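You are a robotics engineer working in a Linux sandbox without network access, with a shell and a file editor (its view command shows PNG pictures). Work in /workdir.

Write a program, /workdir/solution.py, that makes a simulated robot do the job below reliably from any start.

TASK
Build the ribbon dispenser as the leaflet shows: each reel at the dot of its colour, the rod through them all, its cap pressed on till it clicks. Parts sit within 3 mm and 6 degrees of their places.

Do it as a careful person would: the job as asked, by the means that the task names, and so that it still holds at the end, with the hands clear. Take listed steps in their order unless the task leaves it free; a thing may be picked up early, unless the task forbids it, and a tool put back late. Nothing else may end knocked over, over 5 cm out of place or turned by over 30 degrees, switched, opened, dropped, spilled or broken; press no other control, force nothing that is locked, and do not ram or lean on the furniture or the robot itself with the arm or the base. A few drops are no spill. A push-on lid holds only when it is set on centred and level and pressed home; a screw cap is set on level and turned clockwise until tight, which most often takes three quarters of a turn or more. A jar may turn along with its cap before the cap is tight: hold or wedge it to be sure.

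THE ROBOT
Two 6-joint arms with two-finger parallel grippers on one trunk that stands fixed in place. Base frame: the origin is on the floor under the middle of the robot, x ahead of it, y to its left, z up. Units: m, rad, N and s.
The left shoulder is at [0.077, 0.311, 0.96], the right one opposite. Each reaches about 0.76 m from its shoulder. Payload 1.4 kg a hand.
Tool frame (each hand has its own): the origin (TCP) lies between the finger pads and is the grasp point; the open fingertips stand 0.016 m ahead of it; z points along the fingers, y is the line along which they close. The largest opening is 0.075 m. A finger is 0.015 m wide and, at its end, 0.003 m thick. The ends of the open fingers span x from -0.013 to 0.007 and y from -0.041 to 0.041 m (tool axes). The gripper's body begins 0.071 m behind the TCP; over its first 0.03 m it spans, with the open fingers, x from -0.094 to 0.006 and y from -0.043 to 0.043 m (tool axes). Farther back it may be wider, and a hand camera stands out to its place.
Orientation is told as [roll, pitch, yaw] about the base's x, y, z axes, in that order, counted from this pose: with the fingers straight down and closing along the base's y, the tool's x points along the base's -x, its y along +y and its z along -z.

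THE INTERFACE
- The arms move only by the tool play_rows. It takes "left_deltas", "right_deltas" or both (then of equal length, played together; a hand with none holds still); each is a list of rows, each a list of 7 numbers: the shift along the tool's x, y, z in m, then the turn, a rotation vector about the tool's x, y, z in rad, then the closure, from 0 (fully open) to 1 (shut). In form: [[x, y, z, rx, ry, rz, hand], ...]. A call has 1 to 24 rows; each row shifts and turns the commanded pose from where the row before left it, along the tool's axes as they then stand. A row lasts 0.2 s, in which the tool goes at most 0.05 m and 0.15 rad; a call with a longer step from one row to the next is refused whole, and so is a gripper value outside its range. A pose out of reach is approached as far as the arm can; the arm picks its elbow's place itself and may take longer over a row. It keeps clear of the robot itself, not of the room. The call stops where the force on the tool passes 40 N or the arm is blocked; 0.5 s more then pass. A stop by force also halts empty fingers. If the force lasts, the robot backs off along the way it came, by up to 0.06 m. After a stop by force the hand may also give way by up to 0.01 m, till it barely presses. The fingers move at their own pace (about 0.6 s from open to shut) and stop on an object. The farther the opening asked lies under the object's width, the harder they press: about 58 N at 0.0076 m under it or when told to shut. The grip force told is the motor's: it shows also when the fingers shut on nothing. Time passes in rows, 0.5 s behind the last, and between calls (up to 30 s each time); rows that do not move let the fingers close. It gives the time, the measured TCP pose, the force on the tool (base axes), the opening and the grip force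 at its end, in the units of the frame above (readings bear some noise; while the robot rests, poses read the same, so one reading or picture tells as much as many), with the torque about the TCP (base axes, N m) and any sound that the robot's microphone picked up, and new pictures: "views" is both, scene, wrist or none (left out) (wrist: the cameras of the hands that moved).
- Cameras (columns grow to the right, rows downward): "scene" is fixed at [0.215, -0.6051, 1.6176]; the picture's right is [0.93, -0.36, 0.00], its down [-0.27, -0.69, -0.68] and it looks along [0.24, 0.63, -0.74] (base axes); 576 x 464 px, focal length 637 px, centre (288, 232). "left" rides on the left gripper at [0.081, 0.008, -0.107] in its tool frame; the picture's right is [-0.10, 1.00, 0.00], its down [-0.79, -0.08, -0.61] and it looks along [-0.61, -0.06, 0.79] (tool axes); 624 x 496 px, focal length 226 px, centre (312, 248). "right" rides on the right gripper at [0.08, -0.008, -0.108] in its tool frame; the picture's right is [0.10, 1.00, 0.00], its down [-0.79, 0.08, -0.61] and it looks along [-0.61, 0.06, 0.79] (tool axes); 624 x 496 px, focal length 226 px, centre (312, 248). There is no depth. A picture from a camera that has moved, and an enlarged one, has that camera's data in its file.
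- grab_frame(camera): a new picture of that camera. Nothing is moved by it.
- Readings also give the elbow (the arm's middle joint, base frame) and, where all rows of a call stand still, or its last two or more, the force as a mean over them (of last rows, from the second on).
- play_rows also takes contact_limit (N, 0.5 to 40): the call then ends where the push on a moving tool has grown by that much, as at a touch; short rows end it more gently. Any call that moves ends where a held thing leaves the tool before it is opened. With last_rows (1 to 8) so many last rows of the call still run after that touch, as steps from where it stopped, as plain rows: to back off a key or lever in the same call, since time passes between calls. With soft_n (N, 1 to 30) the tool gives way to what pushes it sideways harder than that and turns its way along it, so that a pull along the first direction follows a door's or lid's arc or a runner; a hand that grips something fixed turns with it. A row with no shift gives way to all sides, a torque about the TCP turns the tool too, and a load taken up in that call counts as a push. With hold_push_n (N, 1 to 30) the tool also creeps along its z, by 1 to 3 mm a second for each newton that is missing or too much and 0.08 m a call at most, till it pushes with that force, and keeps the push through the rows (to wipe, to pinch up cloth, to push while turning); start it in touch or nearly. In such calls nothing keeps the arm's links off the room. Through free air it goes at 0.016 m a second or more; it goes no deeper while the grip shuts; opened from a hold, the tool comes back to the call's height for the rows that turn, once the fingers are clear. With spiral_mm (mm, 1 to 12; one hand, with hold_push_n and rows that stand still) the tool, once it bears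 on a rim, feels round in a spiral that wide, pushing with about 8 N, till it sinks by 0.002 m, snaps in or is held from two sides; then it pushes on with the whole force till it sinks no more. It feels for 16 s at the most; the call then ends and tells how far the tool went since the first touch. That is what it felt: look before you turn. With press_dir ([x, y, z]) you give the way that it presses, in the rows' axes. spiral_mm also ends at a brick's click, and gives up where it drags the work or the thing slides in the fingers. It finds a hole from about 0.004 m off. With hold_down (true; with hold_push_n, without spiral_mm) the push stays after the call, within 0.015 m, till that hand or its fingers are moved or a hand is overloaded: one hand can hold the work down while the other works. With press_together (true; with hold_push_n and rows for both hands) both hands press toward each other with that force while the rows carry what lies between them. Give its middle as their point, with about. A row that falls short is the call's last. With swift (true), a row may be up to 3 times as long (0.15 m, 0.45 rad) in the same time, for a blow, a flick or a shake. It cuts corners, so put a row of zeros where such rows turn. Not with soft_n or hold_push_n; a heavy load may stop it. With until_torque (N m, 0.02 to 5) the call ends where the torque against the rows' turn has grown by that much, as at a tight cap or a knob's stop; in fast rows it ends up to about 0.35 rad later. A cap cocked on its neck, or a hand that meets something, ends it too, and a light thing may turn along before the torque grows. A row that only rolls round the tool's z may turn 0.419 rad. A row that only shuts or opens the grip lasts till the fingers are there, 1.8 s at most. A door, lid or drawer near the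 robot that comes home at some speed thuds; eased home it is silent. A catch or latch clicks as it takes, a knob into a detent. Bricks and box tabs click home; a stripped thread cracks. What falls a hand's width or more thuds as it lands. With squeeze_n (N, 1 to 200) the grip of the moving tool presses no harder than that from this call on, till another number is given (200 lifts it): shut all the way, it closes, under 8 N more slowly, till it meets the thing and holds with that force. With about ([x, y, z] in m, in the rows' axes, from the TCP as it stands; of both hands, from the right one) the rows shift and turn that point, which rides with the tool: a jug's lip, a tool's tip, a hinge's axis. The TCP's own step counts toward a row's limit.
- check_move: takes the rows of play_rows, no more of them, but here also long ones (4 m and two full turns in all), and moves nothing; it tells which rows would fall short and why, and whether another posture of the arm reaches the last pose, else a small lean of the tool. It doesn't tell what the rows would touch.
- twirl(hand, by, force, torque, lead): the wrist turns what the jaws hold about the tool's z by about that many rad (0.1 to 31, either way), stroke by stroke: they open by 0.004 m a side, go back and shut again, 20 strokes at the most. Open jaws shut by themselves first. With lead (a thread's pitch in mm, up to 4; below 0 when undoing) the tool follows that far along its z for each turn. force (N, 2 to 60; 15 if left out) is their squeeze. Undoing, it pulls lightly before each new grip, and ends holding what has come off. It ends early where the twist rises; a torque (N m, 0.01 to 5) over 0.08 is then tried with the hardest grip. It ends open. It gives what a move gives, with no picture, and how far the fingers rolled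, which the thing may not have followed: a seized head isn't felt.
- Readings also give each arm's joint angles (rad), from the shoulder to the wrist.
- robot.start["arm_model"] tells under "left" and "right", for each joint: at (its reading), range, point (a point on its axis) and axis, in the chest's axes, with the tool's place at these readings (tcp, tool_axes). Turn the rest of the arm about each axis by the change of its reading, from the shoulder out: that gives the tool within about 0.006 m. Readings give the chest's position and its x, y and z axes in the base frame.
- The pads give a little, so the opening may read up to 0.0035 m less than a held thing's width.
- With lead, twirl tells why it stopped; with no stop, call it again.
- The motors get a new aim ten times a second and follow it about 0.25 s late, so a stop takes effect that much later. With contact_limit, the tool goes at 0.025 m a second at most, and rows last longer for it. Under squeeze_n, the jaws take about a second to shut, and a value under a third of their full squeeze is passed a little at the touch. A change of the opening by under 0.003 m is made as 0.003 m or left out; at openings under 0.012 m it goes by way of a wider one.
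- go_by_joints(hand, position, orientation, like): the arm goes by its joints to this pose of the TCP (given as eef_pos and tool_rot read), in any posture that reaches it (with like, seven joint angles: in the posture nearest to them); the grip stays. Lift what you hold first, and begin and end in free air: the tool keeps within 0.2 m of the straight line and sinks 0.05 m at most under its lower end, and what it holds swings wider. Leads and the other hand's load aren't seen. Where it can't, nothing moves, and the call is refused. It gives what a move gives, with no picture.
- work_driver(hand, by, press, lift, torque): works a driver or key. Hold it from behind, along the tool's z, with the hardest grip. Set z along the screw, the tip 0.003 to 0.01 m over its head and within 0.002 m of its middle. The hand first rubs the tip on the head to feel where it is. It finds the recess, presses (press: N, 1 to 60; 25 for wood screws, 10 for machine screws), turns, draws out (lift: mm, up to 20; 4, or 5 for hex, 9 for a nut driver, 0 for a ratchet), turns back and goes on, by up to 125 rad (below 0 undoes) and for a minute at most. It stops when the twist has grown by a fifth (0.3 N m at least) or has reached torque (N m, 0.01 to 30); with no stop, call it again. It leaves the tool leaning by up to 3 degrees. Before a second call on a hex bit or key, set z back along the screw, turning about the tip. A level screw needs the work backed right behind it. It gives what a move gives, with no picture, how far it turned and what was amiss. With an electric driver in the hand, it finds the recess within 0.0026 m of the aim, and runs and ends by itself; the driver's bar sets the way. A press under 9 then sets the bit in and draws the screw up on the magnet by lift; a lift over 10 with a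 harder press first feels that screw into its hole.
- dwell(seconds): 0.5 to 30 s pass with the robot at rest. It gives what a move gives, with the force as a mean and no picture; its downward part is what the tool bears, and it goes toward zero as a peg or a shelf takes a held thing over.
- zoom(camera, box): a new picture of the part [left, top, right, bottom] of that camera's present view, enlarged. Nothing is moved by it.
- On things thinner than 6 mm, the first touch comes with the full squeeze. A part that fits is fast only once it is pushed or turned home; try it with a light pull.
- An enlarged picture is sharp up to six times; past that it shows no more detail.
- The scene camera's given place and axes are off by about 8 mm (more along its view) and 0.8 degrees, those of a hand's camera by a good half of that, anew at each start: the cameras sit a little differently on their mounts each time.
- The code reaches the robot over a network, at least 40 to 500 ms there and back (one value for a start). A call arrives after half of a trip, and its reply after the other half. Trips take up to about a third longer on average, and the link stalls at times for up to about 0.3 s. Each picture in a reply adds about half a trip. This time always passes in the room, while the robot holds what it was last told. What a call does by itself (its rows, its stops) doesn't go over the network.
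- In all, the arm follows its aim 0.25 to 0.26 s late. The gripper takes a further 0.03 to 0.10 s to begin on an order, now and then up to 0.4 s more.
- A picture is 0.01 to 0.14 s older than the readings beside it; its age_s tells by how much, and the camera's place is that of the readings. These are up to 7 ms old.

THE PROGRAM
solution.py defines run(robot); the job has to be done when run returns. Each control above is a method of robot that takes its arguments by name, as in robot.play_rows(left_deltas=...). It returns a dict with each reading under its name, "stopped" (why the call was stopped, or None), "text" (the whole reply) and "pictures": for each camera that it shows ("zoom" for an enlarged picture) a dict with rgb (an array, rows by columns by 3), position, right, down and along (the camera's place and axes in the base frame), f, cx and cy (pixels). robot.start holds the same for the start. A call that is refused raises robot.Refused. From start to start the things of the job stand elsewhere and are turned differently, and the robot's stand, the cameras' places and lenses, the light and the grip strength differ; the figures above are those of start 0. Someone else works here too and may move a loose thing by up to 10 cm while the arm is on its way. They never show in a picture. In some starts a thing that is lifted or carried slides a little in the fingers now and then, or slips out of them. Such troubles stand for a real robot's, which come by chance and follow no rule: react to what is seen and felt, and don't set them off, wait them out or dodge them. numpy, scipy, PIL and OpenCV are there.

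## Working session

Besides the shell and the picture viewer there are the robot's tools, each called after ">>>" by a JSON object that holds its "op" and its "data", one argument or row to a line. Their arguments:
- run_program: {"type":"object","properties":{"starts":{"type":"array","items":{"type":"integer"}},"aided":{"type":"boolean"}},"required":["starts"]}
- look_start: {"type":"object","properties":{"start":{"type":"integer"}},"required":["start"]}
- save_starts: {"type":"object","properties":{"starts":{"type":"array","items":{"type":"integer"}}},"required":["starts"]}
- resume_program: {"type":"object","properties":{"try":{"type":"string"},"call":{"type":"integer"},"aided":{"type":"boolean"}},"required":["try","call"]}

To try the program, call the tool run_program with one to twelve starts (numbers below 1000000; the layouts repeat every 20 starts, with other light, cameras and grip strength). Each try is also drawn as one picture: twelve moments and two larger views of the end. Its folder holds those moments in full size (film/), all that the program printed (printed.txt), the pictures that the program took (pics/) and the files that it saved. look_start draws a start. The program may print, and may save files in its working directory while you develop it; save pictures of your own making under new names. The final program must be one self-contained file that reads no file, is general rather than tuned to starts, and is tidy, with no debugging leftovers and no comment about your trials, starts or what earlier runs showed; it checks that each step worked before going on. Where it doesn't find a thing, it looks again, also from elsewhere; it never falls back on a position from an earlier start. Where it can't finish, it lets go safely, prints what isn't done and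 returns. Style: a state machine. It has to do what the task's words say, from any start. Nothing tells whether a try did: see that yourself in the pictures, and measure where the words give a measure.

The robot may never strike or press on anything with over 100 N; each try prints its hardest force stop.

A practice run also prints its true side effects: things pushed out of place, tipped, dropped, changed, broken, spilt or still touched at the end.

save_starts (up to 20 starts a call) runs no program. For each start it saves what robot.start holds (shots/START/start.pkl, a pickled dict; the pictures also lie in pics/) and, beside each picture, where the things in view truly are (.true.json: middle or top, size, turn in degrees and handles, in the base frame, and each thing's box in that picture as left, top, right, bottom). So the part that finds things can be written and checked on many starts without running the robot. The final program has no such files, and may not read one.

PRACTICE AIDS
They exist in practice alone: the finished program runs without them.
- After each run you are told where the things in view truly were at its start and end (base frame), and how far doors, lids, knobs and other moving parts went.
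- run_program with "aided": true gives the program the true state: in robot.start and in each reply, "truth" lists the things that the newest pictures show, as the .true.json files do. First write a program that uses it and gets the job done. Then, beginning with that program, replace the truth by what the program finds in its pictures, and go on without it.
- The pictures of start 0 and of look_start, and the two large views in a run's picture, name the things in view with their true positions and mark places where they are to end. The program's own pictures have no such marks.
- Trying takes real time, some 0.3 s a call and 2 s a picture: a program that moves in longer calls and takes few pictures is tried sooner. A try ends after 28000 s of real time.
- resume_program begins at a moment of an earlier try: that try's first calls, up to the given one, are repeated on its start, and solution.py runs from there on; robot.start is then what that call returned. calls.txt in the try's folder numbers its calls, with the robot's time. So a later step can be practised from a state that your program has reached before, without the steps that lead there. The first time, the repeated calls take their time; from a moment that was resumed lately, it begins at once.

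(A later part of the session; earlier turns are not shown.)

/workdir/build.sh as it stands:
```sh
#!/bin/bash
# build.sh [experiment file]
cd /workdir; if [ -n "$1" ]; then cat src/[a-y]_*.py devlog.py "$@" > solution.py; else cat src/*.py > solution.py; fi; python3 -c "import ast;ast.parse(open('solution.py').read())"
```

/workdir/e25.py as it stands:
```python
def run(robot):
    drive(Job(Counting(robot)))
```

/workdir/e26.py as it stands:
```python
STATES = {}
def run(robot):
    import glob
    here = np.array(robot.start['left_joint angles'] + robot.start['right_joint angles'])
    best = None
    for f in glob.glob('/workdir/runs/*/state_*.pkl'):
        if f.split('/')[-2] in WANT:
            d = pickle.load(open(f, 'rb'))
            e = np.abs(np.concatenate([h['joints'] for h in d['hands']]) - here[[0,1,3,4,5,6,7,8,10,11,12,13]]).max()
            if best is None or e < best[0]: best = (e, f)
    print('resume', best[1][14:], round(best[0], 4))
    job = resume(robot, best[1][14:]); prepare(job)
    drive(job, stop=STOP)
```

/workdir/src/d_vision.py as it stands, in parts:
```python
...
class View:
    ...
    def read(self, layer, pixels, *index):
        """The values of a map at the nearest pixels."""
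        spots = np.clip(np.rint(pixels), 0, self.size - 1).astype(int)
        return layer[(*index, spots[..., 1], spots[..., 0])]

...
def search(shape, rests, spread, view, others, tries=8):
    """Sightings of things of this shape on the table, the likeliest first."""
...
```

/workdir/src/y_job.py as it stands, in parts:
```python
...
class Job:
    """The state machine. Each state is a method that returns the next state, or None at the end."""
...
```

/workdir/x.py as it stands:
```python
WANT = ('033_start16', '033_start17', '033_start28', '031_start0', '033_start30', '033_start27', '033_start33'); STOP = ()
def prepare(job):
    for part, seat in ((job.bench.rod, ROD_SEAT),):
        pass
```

```bash
cd /workdir
cut -c1-200 runs/040_start0/notes.txt | grep -v "close view\|^.[0-9]*.      \|offset .* reel\|offset divider\|force"
```

```text
[748] ===== fit_cap 0
[748] SETBACK no hand can take the cap as it lies
[748] ===== recover 0
[748] STATE recover_748
[751] ===== rearrange 7
[751] STATE rearrange_751
[751] rearrange right [ 644.7 -235.4  749. ] to [ 433.6 -297.2  760.4] [ 0.43  0.   -0.9 ] [ 0.43  0.   -0.9 ]
[757] inspect cap 0.77 93 [ 1.9 -3.   0.8  0.6  1.1 -7.9]
[767] felt 2.6 seen 0.8
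[776] taken [ 4.9 -0.7  1.5  2.1 14.7 -0.2] [-0.  -0.6 -0.3 -1.8  2.  -0.9] 0.0189
[783] touch [ 2.4 -0.2  3.5  0.3 -8.  -1.4]
[789] let go [ 1.9  0.   4.7  0.4 -5.  -0.4]
[791] ===== find_parts 62
[791] STATE find_parts_791
[794] right 0.88 [ 2.5  1.3 -3.9  3.7 -3.5  1.6] True
[796] right 0.89 [  0.7   2.6  -2.5   2.  -13.9   4.6] True
[798] right 0.82 [ 1.9  2.3 -2.3 10.5 -0.9  2.3] True
[798] candidates cap [(np.float64(0.9), 3, 436.0, -298.0, 749.0), (np.float64(0.78), 1, 246.0, -234.0, 750.0), (np.float64(0.66), 1, 247.0, -208.0, 750.0), (0.0, 0, 348.0, -415.0, 750.0), (0.0, 0, 247
[798] found cap [(np.float64(0.9), 3)] [ 436.4 -297.8  749. ] 1 [-0. -0.  1.]
[798] ===== fit_cap 73
[798] STATE fit_cap_798
[801] inspect cap 0.85 100 [ 1.1  2.2  5.2  0.2 -0.5 20. ]
[801] bore 1 0.007719909 0.087803975
[805] inspect cap 0.94 93 [  0.1  -1.4  -4.    2.6  -0.6 -40.1]
[807] felt 4.4 seen 1.2
[811] taken [ 1.  -0.  -0.9 -1.   0.6 -1. ] [-0.2  0.2  0.2  1.  -3.5 -0.9] 0.0178
[816]    offset rod 0.99 72 [ 0.7  2.5 -0.3 -5.9  2.3  1.6]
[822] taken [ 0.7 -0.2 -0.2  0.1 -0.3  1.5] [-0.3 -0.9  0.2 -0.   0.  -2. ] 0.0189
[826] measure 0.94 48 [-0.   0.4 -0.9 -1.3  0.   1. ]
[826] cap at [ -3.2 -33.1  -1.1] [-0.4  0.   1.7]
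[826] rod at [ 0.   1.6 -0.8]
[834] measure 0.98 49 [-0.   0.1 -0.1 -0.4  0.  -0.7]
[834] cap at [ 1.5 -5.   1.2] [-2.  -2.1  0.4]
[834] rod at [ 0.   1.6 -0.8]
[840] REPLY play_rows heard: snap ['heard']
[848]    offset cap 0.99 93 [  1.3   1.7  -0.4 -18.5  -7.5  -2.9]
[848] ===== centre_rod 210
[848] STATE centre_rod_848
[852]    offset rod 0.96 68 [  1.5   1.9   0.2 -43.7  -0.9 -19.3]
[856]    offset cap 0.86 92 [ 0.8  1.9  0.4 -5.1  6.3 -7. ]
[856] ends [1.9 1.9]
[862]    offset rod 0.88 68 [  0.    1.    0.  -49.    0.7 -35.1]
[865]    offset cap 0.87 92 [ 0.8  1.9  0.4 -2.2  6.6 -2.4]
[867]    offset cap 0.88 92 [ 0.8  1.9  0.4 -4.7  6.6 -6.4]
[869]    offset cap 0.89 92 [ 0.8  1.8  0.3 -8.4  6.9 -9.7]
[871]    offset cap 0.92 92 [  0.8   1.8   0.3  -6.6   7.6 -11.7]
[873]    offset cap 0.92 92 [  0.6   1.5   0.4 -17.5   7.  -24.9]
[875]    offset cap 0.76 92 [ -0.2  -0.2   1.5 -18.1   1.3  -1.2]
[878] ===== centre_rod 255
[881]    offset rod 0.85 66 [  0.9  -0.7   0.5 -32.5   1.3 -18.2]
[884]    offset cap 0.8 92 [ -0.3  -0.2   1.5 -12.3   0.5  -6.9]
[884] ends [-0.7 -0.2]
[884] ===== finish 262
[884] STATE finish_884
[888]    offset end board 0.87 85 [ 0.2  0.5 -0.4  6.1  7.1 -7.4]
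[889]    offset end board 0.94 85 [ 0.4 -0.4 -0.6 -6.7  7.7  6.9]
```

```bash
cd /workdir; ./build.sh e25.py; cat > res.py <<'E'
import re,sys,glob
for d in sorted(glob.glob(f'runs/{sys.argv[1]}_start*'),key=lambda d:int(d.split('start')[1])):
    L=open(d+'/notes.txt').read().split('\n'); tries={}; st=None; out=[]
    for l in L:
        m=re.search(r'===== (\w+)',l)
        if m: st=m.group(1); out.append([st,0,0])
        if '   hover' in l or 'poised' in l or ' back ' in l: out[-1][1]+=1
        if 'cap at' in l: out[-1][1]+=.5
    s=lambda n:''.join(str(int(o[1])) if o[1]<10 else '+' for o in out if o[0]==n)
    g=lambda k:[re.sub(r'\s+',' ',l.split(k)[1]).strip() for l in L if k in l]
    print(d.split('start')[1].rjust(4),'drags',len(s('place_cradle')),'B',s('fit_board'),'D',s('fit_divider'),'R',s('fit_reel'),'rod',s('fit_rod'),'cap',s('fit_cap'),'felt',g('] felt'),'bad',len(g('bad grip')),'ends',g('] ends'),'bore',[round(float(x.split()[1])/float(x.split()[2]),2) for x in g('] bore')])
E
```

```text
(no output)
```

>>> {"op": "run_program", "data": {
  "starts": [27,30,33,28,16,20,15,34,41,44,46,49]
}}

```text
start 27: the program ran to its end; ended at 1154 s after 677 calls; force stops 0; side effects: none; picture: runs/041_start27/film.png
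truly, at the start (base frame, m): dispenser cradle middle [0.513, -0.006, 0.755], turned -21.0 degrees; end board middle [0.54, 0.19, 0.773], turned -90.0 degrees; end board middle [0.54, -0.19, 0.773], turned -90.0 degrees; divider middle [0.355, -0.19, 0.767], turned -90.0 degrees; divider middle [0.355, -0.245, 0.767], turned -90.0 degrees; divider middle [0.355, -0.3, 0.767], turned -90.0 degrees; divider middle [0.45, -0.22, 0.767], turned -90.0 degrees; divider middle [0.45, -0.275, 0.767], turned -90.0 degrees; red satin reel middle [0.45, 0.252, 0.765], turned 180.0 degrees; orange satin reel middle [0.355, 0.19, 0.765], turned 180.0 degrees; yellow satin reel middle [0.45, 0.314, 0.765], turned 180.0 degrees; green satin reel middle [0.355, 0.314, 0.765], turned 180.0 degrees; blue satin reel middle [0.45, 0.19, 0.765], turned 180.0 degrees; purple satin reel middle [0.355, 0.252, 0.765], turned 180.0 degrees; reel rod middle [0.355, 0.005, 0.756], turned -90.0 degrees; rod cap middle [0.54, -0.28, 0.749], turned 90.0 degrees
truly, at the end (base frame, m): dispenser cradle middle [0.442, -0.001, 0.755], turned -92.0 degrees; end board middle [0.445, 0.103, 0.787], turned -92.0 degrees; end board middle [0.439, -0.106, 0.787], turned -92.0 degrees; divider middle [0.44, -0.07, 0.781], turned -92.0 degrees; divider middle [0.441, -0.035, 0.781], turned -92.0 degrees; divider middle [0.442, -0.001, 0.781], turned -92.0 degrees; divider middle [0.443, 0.033, 0.781], turned -92.0 degrees; divider middle [0.444, 0.068, 0.781], turned -92.0 degrees; red satin reel middle [0.445, 0.085, 0.782], turned -32.0 degrees; orange satin reel middle [0.444, 0.051, 0.782], turned -116.0 degrees; yellow satin reel middle [0.442, 0.014, 0.783], turned 178.0 degrees; green satin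 reel middle [0.441, -0.018, 0.783], turned 178.0 degrees; blue satin reel middle [0.44, -0.053, 0.783], turned -2.0 degrees; purple satin reel middle [0.439, -0.088, 0.783], turned -2.0 degrees; reel rod middle [0.443, 0.003, 0.782], turned 178.0 degrees; rod cap middle [0.439, -0.123, 0.782], turned 178.0 degrees
The dispenser is built.
end 677 1388

start 30: the program ran to its end; ended at 801 s after 547 calls; force stops 0; side effects: none; picture: runs/041_start30/film.png
truly, at the start (base frame, m): dispenser cradle middle [0.406, 0.005, 0.755], turned -82.0 degrees; end board middle [0.44, 0.19, 0.773], turned -90.0 degrees; end board middle [0.44, -0.19, 0.773], turned -90.0 degrees; divider middle [0.255, -0.19, 0.767], turned -90.0 degrees; divider middle [0.255, -0.245, 0.767], turned -90.0 degrees; divider middle [0.255, -0.3, 0.767], turned -90.0 degrees; divider middle [0.35, -0.22, 0.767], turned -90.0 degrees; divider middle [0.35, -0.275, 0.767], turned -90.0 degrees; red satin reel middle [0.35, 0.252, 0.765], turned 180.0 degrees; orange satin reel middle [0.255, 0.19, 0.765], turned 180.0 degrees; yellow satin reel middle [0.35, 0.314, 0.765], turned 180.0 degrees; green satin reel middle [0.255, 0.314, 0.765], turned 180.0 degrees; blue satin reel middle [0.35, 0.19, 0.765], turned 180.0 degrees; purple satin reel middle [0.255, 0.252, 0.765], turned 180.0 degrees; reel rod middle [0.255, 0.005, 0.756], turned -90.0 degrees; rod cap middle [0.44, -0.28, 0.749], turned 90.0 degrees
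truly, at the end (base frame, m): dispenser cradle middle [0.347, -0.025, 0.755], turned -90.0 degrees; end board middle [0.347, 0.079, 0.787], turned -90.0 degrees; end board middle [0.347, -0.13, 0.787], turned -90.0 degrees; divider middle [0.347, -0.094, 0.781], turned -90.0 degrees; divider middle [0.346, -0.06, 0.781], turned -90.0 degrees; divider middle [0.347, -0.026, 0.781], turned -90.0 degrees; divider middle [0.347, 0.009, 0.781], turned -90.0 degrees; divider middle [0.346, 0.044, 0.781], turned -90.0 degrees; red satin reel middle [0.346, 0.06, 0.783], turned -180.0 degrees; orange satin reel middle [0.347, 0.025, 0.783], turned 0.0 degrees; yellow satin reel middle [0.347, -0.008, 0.782], turned -161.0 degrees; green satin reel middle [0.347, -0.042, 0.783], turned 0.0 degrees; blue satin reel middle [0.347, -0.076, 0.782], turned -114.0 degrees; purple satin reel middle [0.347, -0.109, 0.783], turned 0.0 degrees; reel rod middle [0.347, -0.021, 0.782], turned -180.0 degrees; rod cap middle [0.347, -0.147, 0.782], turned 180.0 degrees
place_cradle 67 the cradle is not where it was
The dispenser is built.
end 547 1109

start 33: the program ran to its end; ended at 925 s after 668 calls; force stops 0; side effects: none; picture: runs/041_start33/film.png
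truly, at the start (base frame, m): dispenser cradle middle [0.476, 0.019, 0.755], turned -125.0 degrees; end board middle [0.49, 0.19, 0.773], turned -90.0 degrees; end board middle [0.49, -0.19, 0.773], turned -90.0 degrees; divider middle [0.305, -0.19, 0.767], turned -90.0 degrees; divider middle [0.305, -0.245, 0.767], turned -90.0 degrees; divider middle [0.305, -0.3, 0.767], turned -90.0 degrees; divider middle [0.4, -0.22, 0.767], turned -90.0 degrees; divider middle [0.4, -0.275, 0.767], turned -90.0 degrees; red satin reel middle [0.4, 0.252, 0.765], turned 180.0 degrees; orange satin reel middle [0.305, 0.19, 0.765], turned 180.0 degrees; yellow satin reel middle [0.4, 0.314, 0.765], turned 180.0 degrees; green satin reel middle [0.305, 0.314, 0.765], turned 180.0 degrees; blue satin reel middle [0.4, 0.19, 0.765], turned 180.0 degrees; purple satin reel middle [0.305, 0.252, 0.765], turned 180.0 degrees; reel rod middle [0.305, 0.005, 0.756], turned -90.0 degrees; rod cap middle [0.49, -0.28, 0.749], turned 90.0 degrees
truly, at the end (base frame, m): dispenser cradle middle [0.385, -0.017, 0.755], turned -89.0 degrees; end board middle [0.383, 0.088, 0.787], turned -89.0 degrees; end board middle [0.387, -0.121, 0.787], turned -89.0 degrees; divider middle [0.387, -0.086, 0.781], turned -89.0 degrees; divider middle [0.386, -0.051, 0.781], turned -89.0 degrees; divider middle [0.385, -0.016, 0.781], turned -89.0 degrees; divider middle [0.384, 0.017, 0.781], turned -89.0 degrees; divider middle [0.384, 0.052, 0.781], turned -89.0 degrees; red satin reel middle [0.384, 0.07, 0.783], turned 1.0 degrees; orange satin reel middle [0.384, 0.036, 0.782], turned -87.0 degrees; yellow satin reel middle [0.385, -0.001, 0.783], turned -179.0 degrees; green satin reel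 middle [0.386, -0.035, 0.782], turned -179.0 degrees; blue satin reel middle [0.386, -0.069, 0.783], turned 1.0 degrees; purple satin reel middle [0.387, -0.101, 0.782], turned -179.0 degrees; reel rod middle [0.386, -0.012, 0.782], turned -179.0 degrees; rod cap middle [0.388, -0.137, 0.782], turned 3.0 degrees
place_cradle 75 the cradle is not where it was
The dispenser is built.
end 668 1258

start 28: the program ran to its end; ended at 865 s after 596 calls; force stops 0; side effects: none; picture: runs/041_start28/film.png
truly, at the start (base frame, m): dispenser cradle middle [0.416, 0.002, 0.755], turned 87.0 degrees; end board middle [0.44, 0.19, 0.773], turned -90.0 degrees; end board middle [0.44, -0.19, 0.773], turned -90.0 degrees; divider middle [0.255, -0.19, 0.767], turned -90.0 degrees; divider middle [0.255, -0.245, 0.767], turned -90.0 degrees; divider middle [0.255, -0.3, 0.767], turned -90.0 degrees; divider middle [0.35, -0.22, 0.767], turned -90.0 degrees; divider middle [0.35, -0.275, 0.767], turned -90.0 degrees; red satin reel middle [0.35, 0.252, 0.765], turned 180.0 degrees; orange satin reel middle [0.255, 0.19, 0.765], turned 180.0 degrees; yellow satin reel middle [0.35, 0.314, 0.765], turned 180.0 degrees; green satin reel middle [0.255, 0.314, 0.765], turned 180.0 degrees; blue satin reel middle [0.35, 0.19, 0.765], turned 180.0 degrees; purple satin reel middle [0.255, 0.252, 0.765], turned 180.0 degrees; reel rod middle [0.255, 0.005, 0.756], turned -90.0 degrees; rod cap middle [0.44, -0.28, 0.749], turned 90.0 degrees
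truly, at the end (base frame, m): dispenser cradle middle [0.355, -0.009, 0.755], turned -89.0 degrees; end board middle [0.352, 0.095, 0.787], turned -89.0 degrees; end board middle [0.357, -0.113, 0.787], turned -89.0 degrees; divider middle [0.356, -0.077, 0.781], turned -89.0 degrees; divider middle [0.356, -0.043, 0.781], turned -89.0 degrees; divider middle [0.355, -0.009, 0.781], turned -89.0 degrees; divider middle [0.354, 0.026, 0.781], turned -89.0 degrees; divider middle [0.353, 0.06, 0.781], turned -88.0 degrees; red satin reel middle [0.353, 0.077, 0.783], turned -179.0 degrees; orange satin reel middle [0.354, 0.043, 0.782], turned -68.0 degrees; yellow satin reel middle [0.354, 0.011, 0.783], turned -179.0 degrees; green satin reel middle [0.355, -0.026, 0.783], turned 1.0 degrees; blue satin reel middle [0.356, -0.058, 0.783], turned 1.0 degrees; purple satin reel middle [0.357, -0.096, 0.783], turned 1.0 degrees; reel rod middle [0.354, -0.005, 0.782], turned -178.0 degrees; rod cap middle [0.357, -0.13, 0.782], turned -179.0 degrees
The dispenser is built.
end 596 1178

start 16: the program ran to its end; ended at 953 s after 644 calls; force stops 0; side effects: none; picture: runs/041_start16/film.png
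truly, at the start (base frame, m): dispenser cradle middle [0.484, 0.017, 0.755], turned -102.0 degrees; end board middle [0.54, 0.24, 0.773], turned -90.0 degrees; end board middle [0.54, -0.14, 0.773], turned -90.0 degrees; divider middle [0.355, -0.14, 0.767], turned -90.0 degrees; divider middle [0.355, -0.195, 0.767], turned -90.0 degrees; divider middle [0.355, -0.25, 0.767], turned -90.0 degrees; divider middle [0.45, -0.17, 0.767], turned -90.0 degrees; divider middle [0.45, -0.225, 0.767], turned -90.0 degrees; red satin reel middle [0.45, 0.302, 0.765], turned 180.0 degrees; orange satin reel middle [0.355, 0.24, 0.765], turned 180.0 degrees; yellow satin reel middle [0.45, 0.364, 0.765], turned 180.0 degrees; green satin reel middle [0.355, 0.364, 0.765], turned 180.0 degrees; blue satin reel middle [0.45, 0.24, 0.765], turned 180.0 degrees; purple satin reel middle [0.355, 0.302, 0.765], turned 180.0 degrees; reel rod middle [0.355, 0.055, 0.756], turned -90.0 degrees; rod cap middle [0.54, -0.23, 0.749], turned 90.0 degrees
truly, at the end (base frame, m): dispenser cradle middle [0.438, 0.011, 0.755], turned -92.0 degrees; end board middle [0.443, 0.116, 0.787], turned -92.0 degrees; end board middle [0.435, -0.093, 0.787], turned -92.0 degrees; divider middle [0.436, -0.057, 0.781], turned -92.0 degrees; divider middle [0.437, -0.023, 0.781], turned -92.0 degrees; divider middle [0.438, 0.011, 0.781], turned -92.0 degrees; divider middle [0.439, 0.046, 0.781], turned -92.0 degrees; divider middle [0.441, 0.08, 0.781], turned -92.0 degrees; red satin reel middle [0.442, 0.098, 0.783], turned 178.0 degrees; orange satin reel middle [0.44, 0.063, 0.782], turned -148.0 degrees; yellow satin reel middle [0.439, 0.029, 0.783], turned -2.0 degrees; green satin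 reel middle [0.438, -0.006, 0.782], turned -170.0 degrees; blue satin reel middle [0.437, -0.039, 0.783], turned 178.0 degrees; purple satin reel middle [0.435, -0.075, 0.783], turned -2.0 degrees; reel rod middle [0.44, 0.016, 0.782], turned 178.0 degrees; rod cap middle [0.435, -0.109, 0.782], turned 177.0 degrees
place_cradle 74 the cradle is not where it was
The dispenser is built.
end 644 1267

start 20: the program ran to its end; ended at 1279 s after 833 calls; force stops 0; side effects: none; picture: runs/041_start20/film.png
truly, at the start (base frame, m): dispenser cradle middle [0.587, 0.017, 0.755], turned 78.0 degrees; end board middle [0.64, 0.24, 0.773], turned -90.0 degrees; end board middle [0.64, -0.14, 0.773], turned -90.0 degrees; divider middle [0.455, -0.14, 0.767], turned -90.0 degrees; divider middle [0.455, -0.195, 0.767], turned -90.0 degrees; divider middle [0.455, -0.25, 0.767], turned -90.0 degrees; divider middle [0.55, -0.17, 0.767], turned -90.0 degrees; divider middle [0.55, -0.225, 0.767], turned -90.0 degrees; red satin reel middle [0.55, 0.302, 0.765], turned -180.0 degrees; orange satin reel middle [0.455, 0.24, 0.765], turned -180.0 degrees; yellow satin reel middle [0.55, 0.364, 0.765], turned -180.0 degrees; green satin reel middle [0.455, 0.364, 0.765], turned -180.0 degrees; blue satin reel middle [0.55, 0.24, 0.765], turned -180.0 degrees; purple satin reel middle [0.455, 0.302, 0.765], turned -180.0 degrees; reel rod middle [0.455, 0.055, 0.756], turned -90.0 degrees; rod cap middle [0.64, -0.23, 0.749], turned 90.0 degrees
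truly, at the end (base frame, m): dispenser cradle middle [0.535, 0.023, 0.755], turned -89.0 degrees; end board middle [0.532, 0.127, 0.787], turned -89.0 degrees; end board middle [0.537, -0.081, 0.787], turned -89.0 degrees; divider middle [0.537, -0.046, 0.781], turned -89.0 degrees; divider middle [0.536, -0.011, 0.781], turned -89.0 degrees; divider middle [0.535, 0.023, 0.781], turned -89.0 degrees; divider middle [0.534, 0.057, 0.781], turned -89.0 degrees; divider middle [0.533, 0.092, 0.781], turned -89.0 degrees; red satin reel middle [0.533, 0.108, 0.783], turned -179.0 degrees; orange satin reel middle [0.533, 0.075, 0.782], turned 1.0 degrees; yellow satin reel middle [0.534, 0.038, 0.782], turned 1.0 degrees; green satin reel middle [0.535, 0.005, 0.783], turned 1.0 degrees; blue satin reel middle [0.536, -0.027, 0.783], turned 1.0 degrees; purple satin reel middle [0.537, -0.062, 0.782], turned 1.0 degrees; reel rod middle [0.535, 0.028, 0.782], turned 1.0 degrees; rod cap middle [0.537, -0.098, 0.782], turned 3.0 degrees
fit_cap 688 no hand can take the cap as it lies
The dispenser is built.
end 833 1525

start 15: the program ran to its end; ended at 912 s after 642 calls; force stops 0; side effects: none; picture: runs/041_start15/film.png
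truly, at the start (base frame, m): dispenser cradle middle [0.5, 0.059, 0.755], turned -44.0 degrees; end board middle [0.54, 0.24, 0.773], turned -90.0 degrees; end board middle [0.54, -0.14, 0.773], turned -90.0 degrees; divider middle [0.355, -0.14, 0.767], turned -90.0 degrees; divider middle [0.355, -0.195, 0.767], turned -90.0 degrees; divider middle [0.355, -0.25, 0.767], turned -90.0 degrees; divider middle [0.45, -0.17, 0.767], turned -90.0 degrees; divider middle [0.45, -0.225, 0.767], turned -90.0 degrees; red satin reel middle [0.45, 0.302, 0.765], turned 180.0 degrees; orange satin reel middle [0.355, 0.24, 0.765], turned 180.0 degrees; yellow satin reel middle [0.45, 0.364, 0.765], turned 180.0 degrees; green satin reel middle [0.355, 0.364, 0.765], turned 180.0 degrees; blue satin reel middle [0.45, 0.24, 0.765], turned 180.0 degrees; purple satin reel middle [0.355, 0.302, 0.765], turned 180.0 degrees; reel rod middle [0.355, 0.055, 0.756], turned -90.0 degrees; rod cap middle [0.54, -0.23, 0.749], turned 90.0 degrees
truly, at the end (base frame, m): dispenser cradle middle [0.445, 0.041, 0.755], turned -88.0 degrees; end board middle [0.441, 0.145, 0.787], turned -88.0 degrees; end board middle [0.45, -0.063, 0.787], turned -88.0 degrees; divider middle [0.448, -0.028, 0.781], turned -88.0 degrees; divider middle [0.446, 0.006, 0.781], turned -88.0 degrees; divider middle [0.445, 0.041, 0.781], turned -88.0 degrees; divider middle [0.444, 0.075, 0.781], turned -88.0 degrees; divider middle [0.442, 0.109, 0.781], turned -88.0 degrees; red satin reel middle [0.441, 0.127, 0.783], turned -178.0 degrees; orange satin reel middle [0.443, 0.092, 0.782], turned 2.0 degrees; yellow satin reel middle [0.444, 0.059, 0.783], turned 2.0 degrees; green satin reel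 middle [0.446, 0.022, 0.783], turned -178.0 degrees; blue satin reel middle [0.447, -0.009, 0.783], turned 2.0 degrees; purple satin reel middle [0.448, -0.043, 0.783], turned 2.0 degrees; reel rod middle [0.446, 0.046, 0.782], turned -178.0 degrees; rod cap middle [0.451, -0.08, 0.782], turned -179.0 degrees
fit_cap 528 no hand can take the cap as it lies
The dispenser is built.
end 642 1192

start 34: the program ran to its end; ended at 968 s after 619 calls; force stops 0; side effects: none; picture: runs/041_start34/film.png
truly, at the start (base frame, m): dispenser cradle middle [0.444, -0.009, 0.755], turned 63.0 degrees; end board middle [0.49, 0.19, 0.773], turned -90.0 degrees; end board middle [0.49, -0.19, 0.773], turned -90.0 degrees; divider middle [0.305, -0.19, 0.767], turned -90.0 degrees; divider middle [0.305, -0.245, 0.767], turned -90.0 degrees; divider middle [0.305, -0.3, 0.767], turned -90.0 degrees; divider middle [0.4, -0.22, 0.767], turned -90.0 degrees; divider middle [0.4, -0.275, 0.767], turned -90.0 degrees; red satin reel middle [0.4, 0.252, 0.765], turned 180.0 degrees; orange satin reel middle [0.305, 0.19, 0.765], turned 180.0 degrees; yellow satin reel middle [0.4, 0.314, 0.765], turned 180.0 degrees; green satin reel middle [0.305, 0.314, 0.765], turned 180.0 degrees; blue satin reel middle [0.4, 0.19, 0.765], turned 180.0 degrees; purple satin reel middle [0.305, 0.252, 0.765], turned 180.0 degrees; reel rod middle [0.305, 0.005, 0.756], turned -90.0 degrees; rod cap middle [0.49, -0.28, 0.749], turned 90.0 degrees
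truly, at the end (base frame, m): dispenser cradle middle [0.388, -0.021, 0.755], turned -92.0 degrees; end board middle [0.392, 0.083, 0.787], turned -92.0 degrees; end board middle [0.385, -0.126, 0.787], turned -92.0 degrees; divider middle [0.386, -0.09, 0.781], turned -92.0 degrees; divider middle [0.387, -0.055, 0.781], turned -92.0 degrees; divider middle [0.389, -0.021, 0.781], turned -92.0 degrees; divider middle [0.39, 0.013, 0.781], turned -92.0 degrees; divider middle [0.391, 0.048, 0.781], turned -92.0 degrees; red satin reel middle [0.391, 0.066, 0.783], turned 178.0 degrees; orange satin reel middle [0.39, 0.03, 0.782], turned -126.0 degrees; yellow satin reel middle [0.389, -0.002, 0.782], turned -97.0 degrees; green satin reel middle [0.388, -0.038, 0.783], turned 178.0 degrees; blue satin reel middle [0.387, -0.071, 0.782], turned -2.0 degrees; purple satin reel middle [0.386, -0.108, 0.783], turned -2.0 degrees; reel rod middle [0.389, -0.017, 0.782], turned 178.0 degrees; rod cap middle [0.385, -0.143, 0.782], turned 177.0 degrees
The dispenser is built.
end 619 1275

start 41: the program ran to its end; ended at 967 s after 665 calls; force stops 0; side effects: none; picture: runs/041_start41/film.png
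truly, at the start (base frame, m): dispenser cradle middle [0.526, 0.102, 0.755], turned 14.0 degrees; end board middle [0.54, 0.24, 0.773], turned -90.0 degrees; end board middle [0.54, -0.14, 0.773], turned -90.0 degrees; divider middle [0.355, -0.14, 0.767], turned -90.0 degrees; divider middle [0.355, -0.195, 0.767], turned -90.0 degrees; divider middle [0.355, -0.25, 0.767], turned -90.0 degrees; divider middle [0.45, -0.17, 0.767], turned -90.0 degrees; divider middle [0.45, -0.225, 0.767], turned -90.0 degrees; red satin reel middle [0.45, 0.302, 0.765], turned 180.0 degrees; orange satin reel middle [0.355, 0.24, 0.765], turned 180.0 degrees; yellow satin reel middle [0.45, 0.364, 0.765], turned 180.0 degrees; green satin reel middle [0.355, 0.364, 0.765], turned 180.0 degrees; blue satin reel middle [0.45, 0.24, 0.765], turned 180.0 degrees; purple satin reel middle [0.355, 0.302, 0.765], turned 180.0 degrees; reel rod middle [0.355, 0.055, 0.756], turned -90.0 degrees; rod cap middle [0.54, -0.23, 0.749], turned 90.0 degrees
truly, at the end (base frame, m): dispenser cradle middle [0.443, 0.009, 0.755], turned -90.0 degrees; end board middle [0.444, 0.113, 0.787], turned -91.0 degrees; end board middle [0.443, -0.096, 0.787], turned -90.0 degrees; divider middle [0.442, -0.059, 0.781], turned -90.0 degrees; divider middle [0.442, -0.025, 0.781], turned -90.0 degrees; divider middle [0.443, 0.009, 0.781], turned -90.0 degrees; divider middle [0.444, 0.044, 0.781], turned -90.0 degrees; divider middle [0.444, 0.078, 0.781], turned -90.0 degrees; red satin reel middle [0.444, 0.095, 0.782], turned -57.0 degrees; orange satin reel middle [0.444, 0.061, 0.783], turned 180.0 degrees; yellow satin reel middle [0.443, 0.024, 0.783], turned 0.0 degrees; green satin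 reel middle [0.443, -0.007, 0.783], turned 0.0 degrees; blue satin reel middle [0.443, -0.041, 0.783], turned 0.0 degrees; purple satin reel middle [0.442, -0.077, 0.783], turned 0.0 degrees; reel rod middle [0.444, 0.014, 0.782], turned 180.0 degrees; rod cap middle [0.443, -0.111, 0.782], turned 2.0 degrees
The dispenser is built.
end 665 1255

start 44: the program ran to its end; ended at 858 s after 606 calls; force stops 0; side effects: none; picture: runs/041_start44/film.png
truly, at the start (base frame, m): dispenser cradle middle [0.391, 0.021, 0.755], turned 77.0 degrees; end board middle [0.44, 0.24, 0.773], turned -90.0 degrees; end board middle [0.44, -0.14, 0.773], turned -90.0 degrees; divider middle [0.255, -0.14, 0.767], turned -90.0 degrees; divider middle [0.255, -0.195, 0.767], turned -90.0 degrees; divider middle [0.255, -0.25, 0.767], turned -90.0 degrees; divider middle [0.35, -0.17, 0.767], turned -90.0 degrees; divider middle [0.35, -0.225, 0.767], turned -90.0 degrees; red satin reel middle [0.35, 0.302, 0.765], turned 180.0 degrees; orange satin reel middle [0.255, 0.24, 0.765], turned 180.0 degrees; yellow satin reel middle [0.35, 0.364, 0.765], turned 180.0 degrees; green satin reel middle [0.255, 0.364, 0.765], turned 180.0 degrees; blue satin reel middle [0.35, 0.24, 0.765], turned 180.0 degrees; purple satin reel middle [0.255, 0.302, 0.765], turned 180.0 degrees; reel rod middle [0.255, 0.055, 0.756], turned -90.0 degrees; rod cap middle [0.44, -0.23, 0.749], turned 90.0 degrees
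truly, at the end (base frame, m): dispenser cradle middle [0.358, 0.026, 0.755], turned -92.0 degrees; end board middle [0.363, 0.13, 0.787], turned -92.0 degrees; end board middle [0.355, -0.079, 0.787], turned -92.0 degrees; divider middle [0.356, -0.043, 0.781], turned -92.0 degrees; divider middle [0.356, -0.009, 0.781], turned -92.0 degrees; divider middle [0.359, 0.026, 0.781], turned -92.0 degrees; divider middle [0.359, 0.06, 0.781], turned -92.0 degrees; divider middle [0.361, 0.095, 0.781], turned -92.0 degrees; red satin reel middle [0.362, 0.112, 0.783], turned 178.0 degrees; orange satin reel middle [0.36, 0.077, 0.782], turned -127.0 degrees; yellow satin reel middle [0.359, 0.042, 0.783], turned 178.0 degrees; green satin reel middle [0.358, 0.011, 0.783], turned 178.0 degrees; blue satin reel middle [0.356, -0.024, 0.783], turned -2.0 degrees; purple satin reel middle [0.355, -0.061, 0.783], turned -2.0 degrees; reel rod middle [0.36, 0.028, 0.782], turned 178.0 degrees; rod cap middle [0.355, -0.098, 0.782], turned 177.0 degrees
place_cradle 69 the cradle is not where it was
The dispenser is built.
end 606 1232

start 46: the program ran to its end; ended at 994 s after 605 calls; force stops 0; side effects: none; picture: runs/041_start46/film.png
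truly, at the start (base frame, m): dispenser cradle middle [0.473, -0.021, 0.755], turned 14.0 degrees; end board middle [0.49, 0.24, 0.773], turned -90.0 degrees; end board middle [0.49, -0.14, 0.773], turned -90.0 degrees; divider middle [0.305, -0.14, 0.767], turned -90.0 degrees; divider middle [0.305, -0.195, 0.767], turned -90.0 degrees; divider middle [0.305, -0.25, 0.767], turned -90.0 degrees; divider middle [0.4, -0.17, 0.767], turned -90.0 degrees; divider middle [0.4, -0.225, 0.767], turned -90.0 degrees; red satin reel middle [0.4, 0.302, 0.765], turned 180.0 degrees; orange satin reel middle [0.305, 0.24, 0.765], turned 180.0 degrees; yellow satin reel middle [0.4, 0.364, 0.765], turned 180.0 degrees; green satin reel middle [0.305, 0.364, 0.765], turned 180.0 degrees; blue satin reel middle [0.4, 0.24, 0.765], turned 180.0 degrees; purple satin reel middle [0.305, 0.302, 0.765], turned 180.0 degrees; reel rod middle [0.305, 0.055, 0.756], turned -90.0 degrees; rod cap middle [0.49, -0.23, 0.749], turned 90.0 degrees
truly, at the end (base frame, m): dispenser cradle middle [0.392, 0.013, 0.755], turned -92.0 degrees; end board middle [0.397, 0.117, 0.787], turned -93.0 degrees; end board middle [0.388, -0.092, 0.787], turned -92.0 degrees; divider middle [0.389, -0.056, 0.781], turned -92.0 degrees; divider middle [0.391, -0.021, 0.781], turned -92.0 degrees; divider middle [0.392, 0.013, 0.781], turned -92.0 degrees; divider middle [0.393, 0.047, 0.781], turned -92.0 degrees; divider middle [0.395, 0.081, 0.781], turned -92.0 degrees; red satin reel middle [0.395, 0.097, 0.783], turned 178.0 degrees; orange satin reel middle [0.394, 0.063, 0.782], turned -153.0 degrees; yellow satin reel middle [0.393, 0.03, 0.783], turned 178.0 degrees; green satin reel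 middle [0.391, -0.005, 0.782], turned 178.0 degrees; blue satin reel middle [0.39, -0.036, 0.782], turned -2.0 degrees; purple satin reel middle [0.388, -0.072, 0.782], turned -3.0 degrees; reel rod middle [0.393, 0.017, 0.782], turned 178.0 degrees; rod cap middle [0.388, -0.108, 0.782], turned 6.0 degrees
The dispenser is built.
end 605 1247

start 49: the program ran to its end; ended at 1064 s after 648 calls; force stops 0; side effects: none; picture: runs/041_start49/film.png
truly, at the start (base frame, m): dispenser cradle middle [0.463, 0.055, 0.755], turned 106.0 degrees; end board middle [0.44, 0.24, 0.773], turned -90.0 degrees; end board middle [0.44, -0.14, 0.773], turned -90.0 degrees; divider middle [0.255, -0.14, 0.767], turned -90.0 degrees; divider middle [0.255, -0.195, 0.767], turned -90.0 degrees; divider middle [0.255, -0.25, 0.767], turned -90.0 degrees; divider middle [0.35, -0.17, 0.767], turned -90.0 degrees; divider middle [0.35, -0.225, 0.767], turned -90.0 degrees; red satin reel middle [0.35, 0.302, 0.765], turned 180.0 degrees; orange satin reel middle [0.255, 0.24, 0.765], turned 180.0 degrees; yellow satin reel middle [0.35, 0.364, 0.765], turned 180.0 degrees; green satin reel middle [0.255, 0.364, 0.765], turned 180.0 degrees; blue satin reel middle [0.35, 0.24, 0.765], turned 180.0 degrees; purple satin reel middle [0.255, 0.302, 0.765], turned 180.0 degrees; reel rod middle [0.255, 0.055, 0.756], turned -90.0 degrees; rod cap middle [0.44, -0.23, 0.749], turned 90.0 degrees
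truly, at the end (base frame, m): dispenser cradle middle [0.36, 0.028, 0.755], turned -91.0 degrees; end board middle [0.361, 0.133, 0.787], turned -91.0 degrees; end board middle [0.358, -0.076, 0.787], turned -91.0 degrees; divider middle [0.359, -0.04, 0.781], turned -91.0 degrees; divider middle [0.36, -0.006, 0.781], turned -91.0 degrees; divider middle [0.36, 0.029, 0.781], turned -91.0 degrees; divider middle [0.36, 0.063, 0.781], turned -91.0 degrees; divider middle [0.361, 0.097, 0.781], turned -91.0 degrees; red satin reel middle [0.361, 0.114, 0.783], turned 179.0 degrees; orange satin reel middle [0.361, 0.08, 0.783], turned -1.0 degrees; yellow satin reel middle [0.36, 0.047, 0.782], turned 179.0 degrees; green satin reel middle [0.36, 0.012, 0.782], turned 179.0 degrees; blue satin reel middle [0.359, -0.021, 0.783], turned -1.0 degrees; purple satin reel middle [0.359, -0.058, 0.783], turned 179.0 degrees; reel rod middle [0.36, 0.033, 0.782], turned 179.0 degrees; rod cap middle [0.357, -0.093, 0.782], turned 179.0 degrees
The dispenser is built.
end 648 1342
```

```bash
cd /workdir && ls && wc -l src/*.py && cat build.sh
```

```text
build.sh
cal028.pkl
cal1.py
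cal10.py
cal11.py
cal2.py
cal3.py
cal4.py
cal5.py
cal6.py
cal7.py
cal8.py
cal9.py
dev.py
devlog.py
e1.py
e10.py
e11.py
e12.py
e13.py
e14.py
e15.py
e2.py
e20.py
e21.py
e22.py
e23.py
e24.py
e25.py
e26.py
e3.py
e4.py
e5.py
e6.py
e7.py
e8.py
e9.py
ed.py
kin.py
lib0.py
mont.py
pics
plot.py
res.py
rp.py
runs
shots
solution.py
src
src_ctx6
st1.py
start0
t0.py
t1.py
t10.py
t11.py
t12.py
t13.py
t14.py
t15.py
t16.py
t17.py
t18.py
t19.py
t2.py
t20.py
t21.py
t22.py
t23.py
t24.py
t25.py
t26.py
t27.py
t28.py
t29.py
t3.py
t30.py
t4.py
t5.py
t6.py
t7.py
t8.py
t9.py
t9b.py
v
x.py
    85 src/a_geom.py
   115 src/b_shape.py
   127 src/c_parts.py
   327 src/d_vision.py
   321 src/e_hand.py
   285 src/f_bench.py
   106 src/g_cradle.py
   257 src/h_carry.py
   102 src/i_plates.py
   120 src/j_rod.py
   181 src/k_cap.py
   192 src/y_job.py
     4 src/z_run.py
  2222 total
#!/bin/bash
# build.sh [experiment file]
cd /workdir; if [ -n "$1" ]; then cat src/[a-y]_*.py devlog.py "$@" > solution.py; else cat src/*.py > solution.py; fi; python3 -c "import ast;ast.parse(open('solution.py').read())"
```

```bash
cd /workdir && cat res.py && python3 res.py 041
```

```text
import re,sys,glob
for d in sorted(glob.glob(f'runs/{sys.argv[1]}_start*'),key=lambda d:int(d.split('start')[1])):
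    L=open(d+'/notes.txt').read().split('\n'); tries={}; st=None; out=[]
    for l in L:
        m=re.search(r'===== (\w+)',l)
        if m: st=m.group(1); out.append([st,0,0])
        if '   hover' in l or 'poised' in l or ' back ' in l: out[-1][1]+=1
        if 'cap at' in l: out[-1][1]+=.5
    s=lambda n:''.join(str(int(o[1])) if o[1]<10 else '+' for o in out if o[0]==n)
    g=lambda k:[re.sub(r'\s+',' ',l.split(k)[1]).strip() for l in L if k in l]
    print(d.split('start')[1].rjust(4),'drags',len(s('place_cradle')),'B',s('fit_board'),'D',s('fit_divider'),'R',s('fit_reel'),'rod',s('fit_rod'),'cap',s('fit_cap'),'felt',g('] felt'),'bad',len(g('bad grip')),'ends',g('] ends'),'bore',[round(float(x.split()[1])/float(x.split()[2]),2) for x in g('] bore')])
  15 drags 1 B 11 D 11111 R 111111 rod 1 cap 01 felt ['3.3 seen 2.4', '4.4 seen -0.2'] bad 0 ends ['[0.6 0.4]'] bore [1.07]
  16 drags 2 B 11 D 11111 R 111111 rod 1 cap 1 felt ['4.4 seen 2.0'] bad 1 ends ['[0.8 0.5]'] bore [0.99]
  20 drags 3 B 21 D 11111 R 111111 rod 1 cap 01 felt ['2.0 seen 0.9', '3.8 seen 1.1'] bad 0 ends ['[2.9 2.9]', '[0.5 0.4]'] bore [0.03]
  27 drags 1 B 11 D 11111 R 111111 rod 1 cap 1 felt ['5.1 seen 1.7'] bad 0 ends ['[1.9 1.6]', '[1.9 1.6]', '[-0.3 -0.1]'] bore [1.02]
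  28 drags 3 B 11 D 11111 R 111111 rod 1 cap 1 felt ['3.4 seen 0.6'] bad 0 ends ['[-0.5 -0.2]'] bore [0.07]
  30 drags 2 B 11 D 11111 R 111111 rod 1 cap 1 felt ['2.9 seen 0.7'] bad 0 ends ['[-0.2 -0.1]'] bore [0.07]
  33 drags 2 B 11 D 41111 R 121111 rod 1 cap 1 felt ['4.4 seen 2.1'] bad 0 ends ['[1.6 1.1]', '[0.8 0.4]'] bore [0.04]
  34 drags 2 B 11 D 11111 R 111111 rod 1 cap 1 felt ['3.8 seen 1.6'] bad 0 ends ['[-0.3 -0.2]'] bore [0.05]
  41 drags 2 B 11 D 11111 R 111111 rod 1 cap 1 felt ['4.9 seen 1.4'] bad 0 ends ['[-1.4 -2.1]', '[0.9 0.6]'] bore [1.01]
  44 drags 3 B 11 D 11111 R 121111 rod 1 cap 1 felt ['2.8 seen 0.4'] bad 0 ends ['[-2.1 -0.2]'] bore [0.07]
  46 drags 2 B 12 D 11111 R 111111 rod 1 cap 1 felt ['4.6 seen 1.0'] bad 0 ends ['[-0.1 0.1]'] bore [0.03]
  49 drags 3 B 11 D 11111 R 111111 rod 1 cap 1 felt ['4.2 seen 1.3'] bad 0 ends ['[2.8 2.7]', '[0.3 0.1]'] bore [0.04]
```

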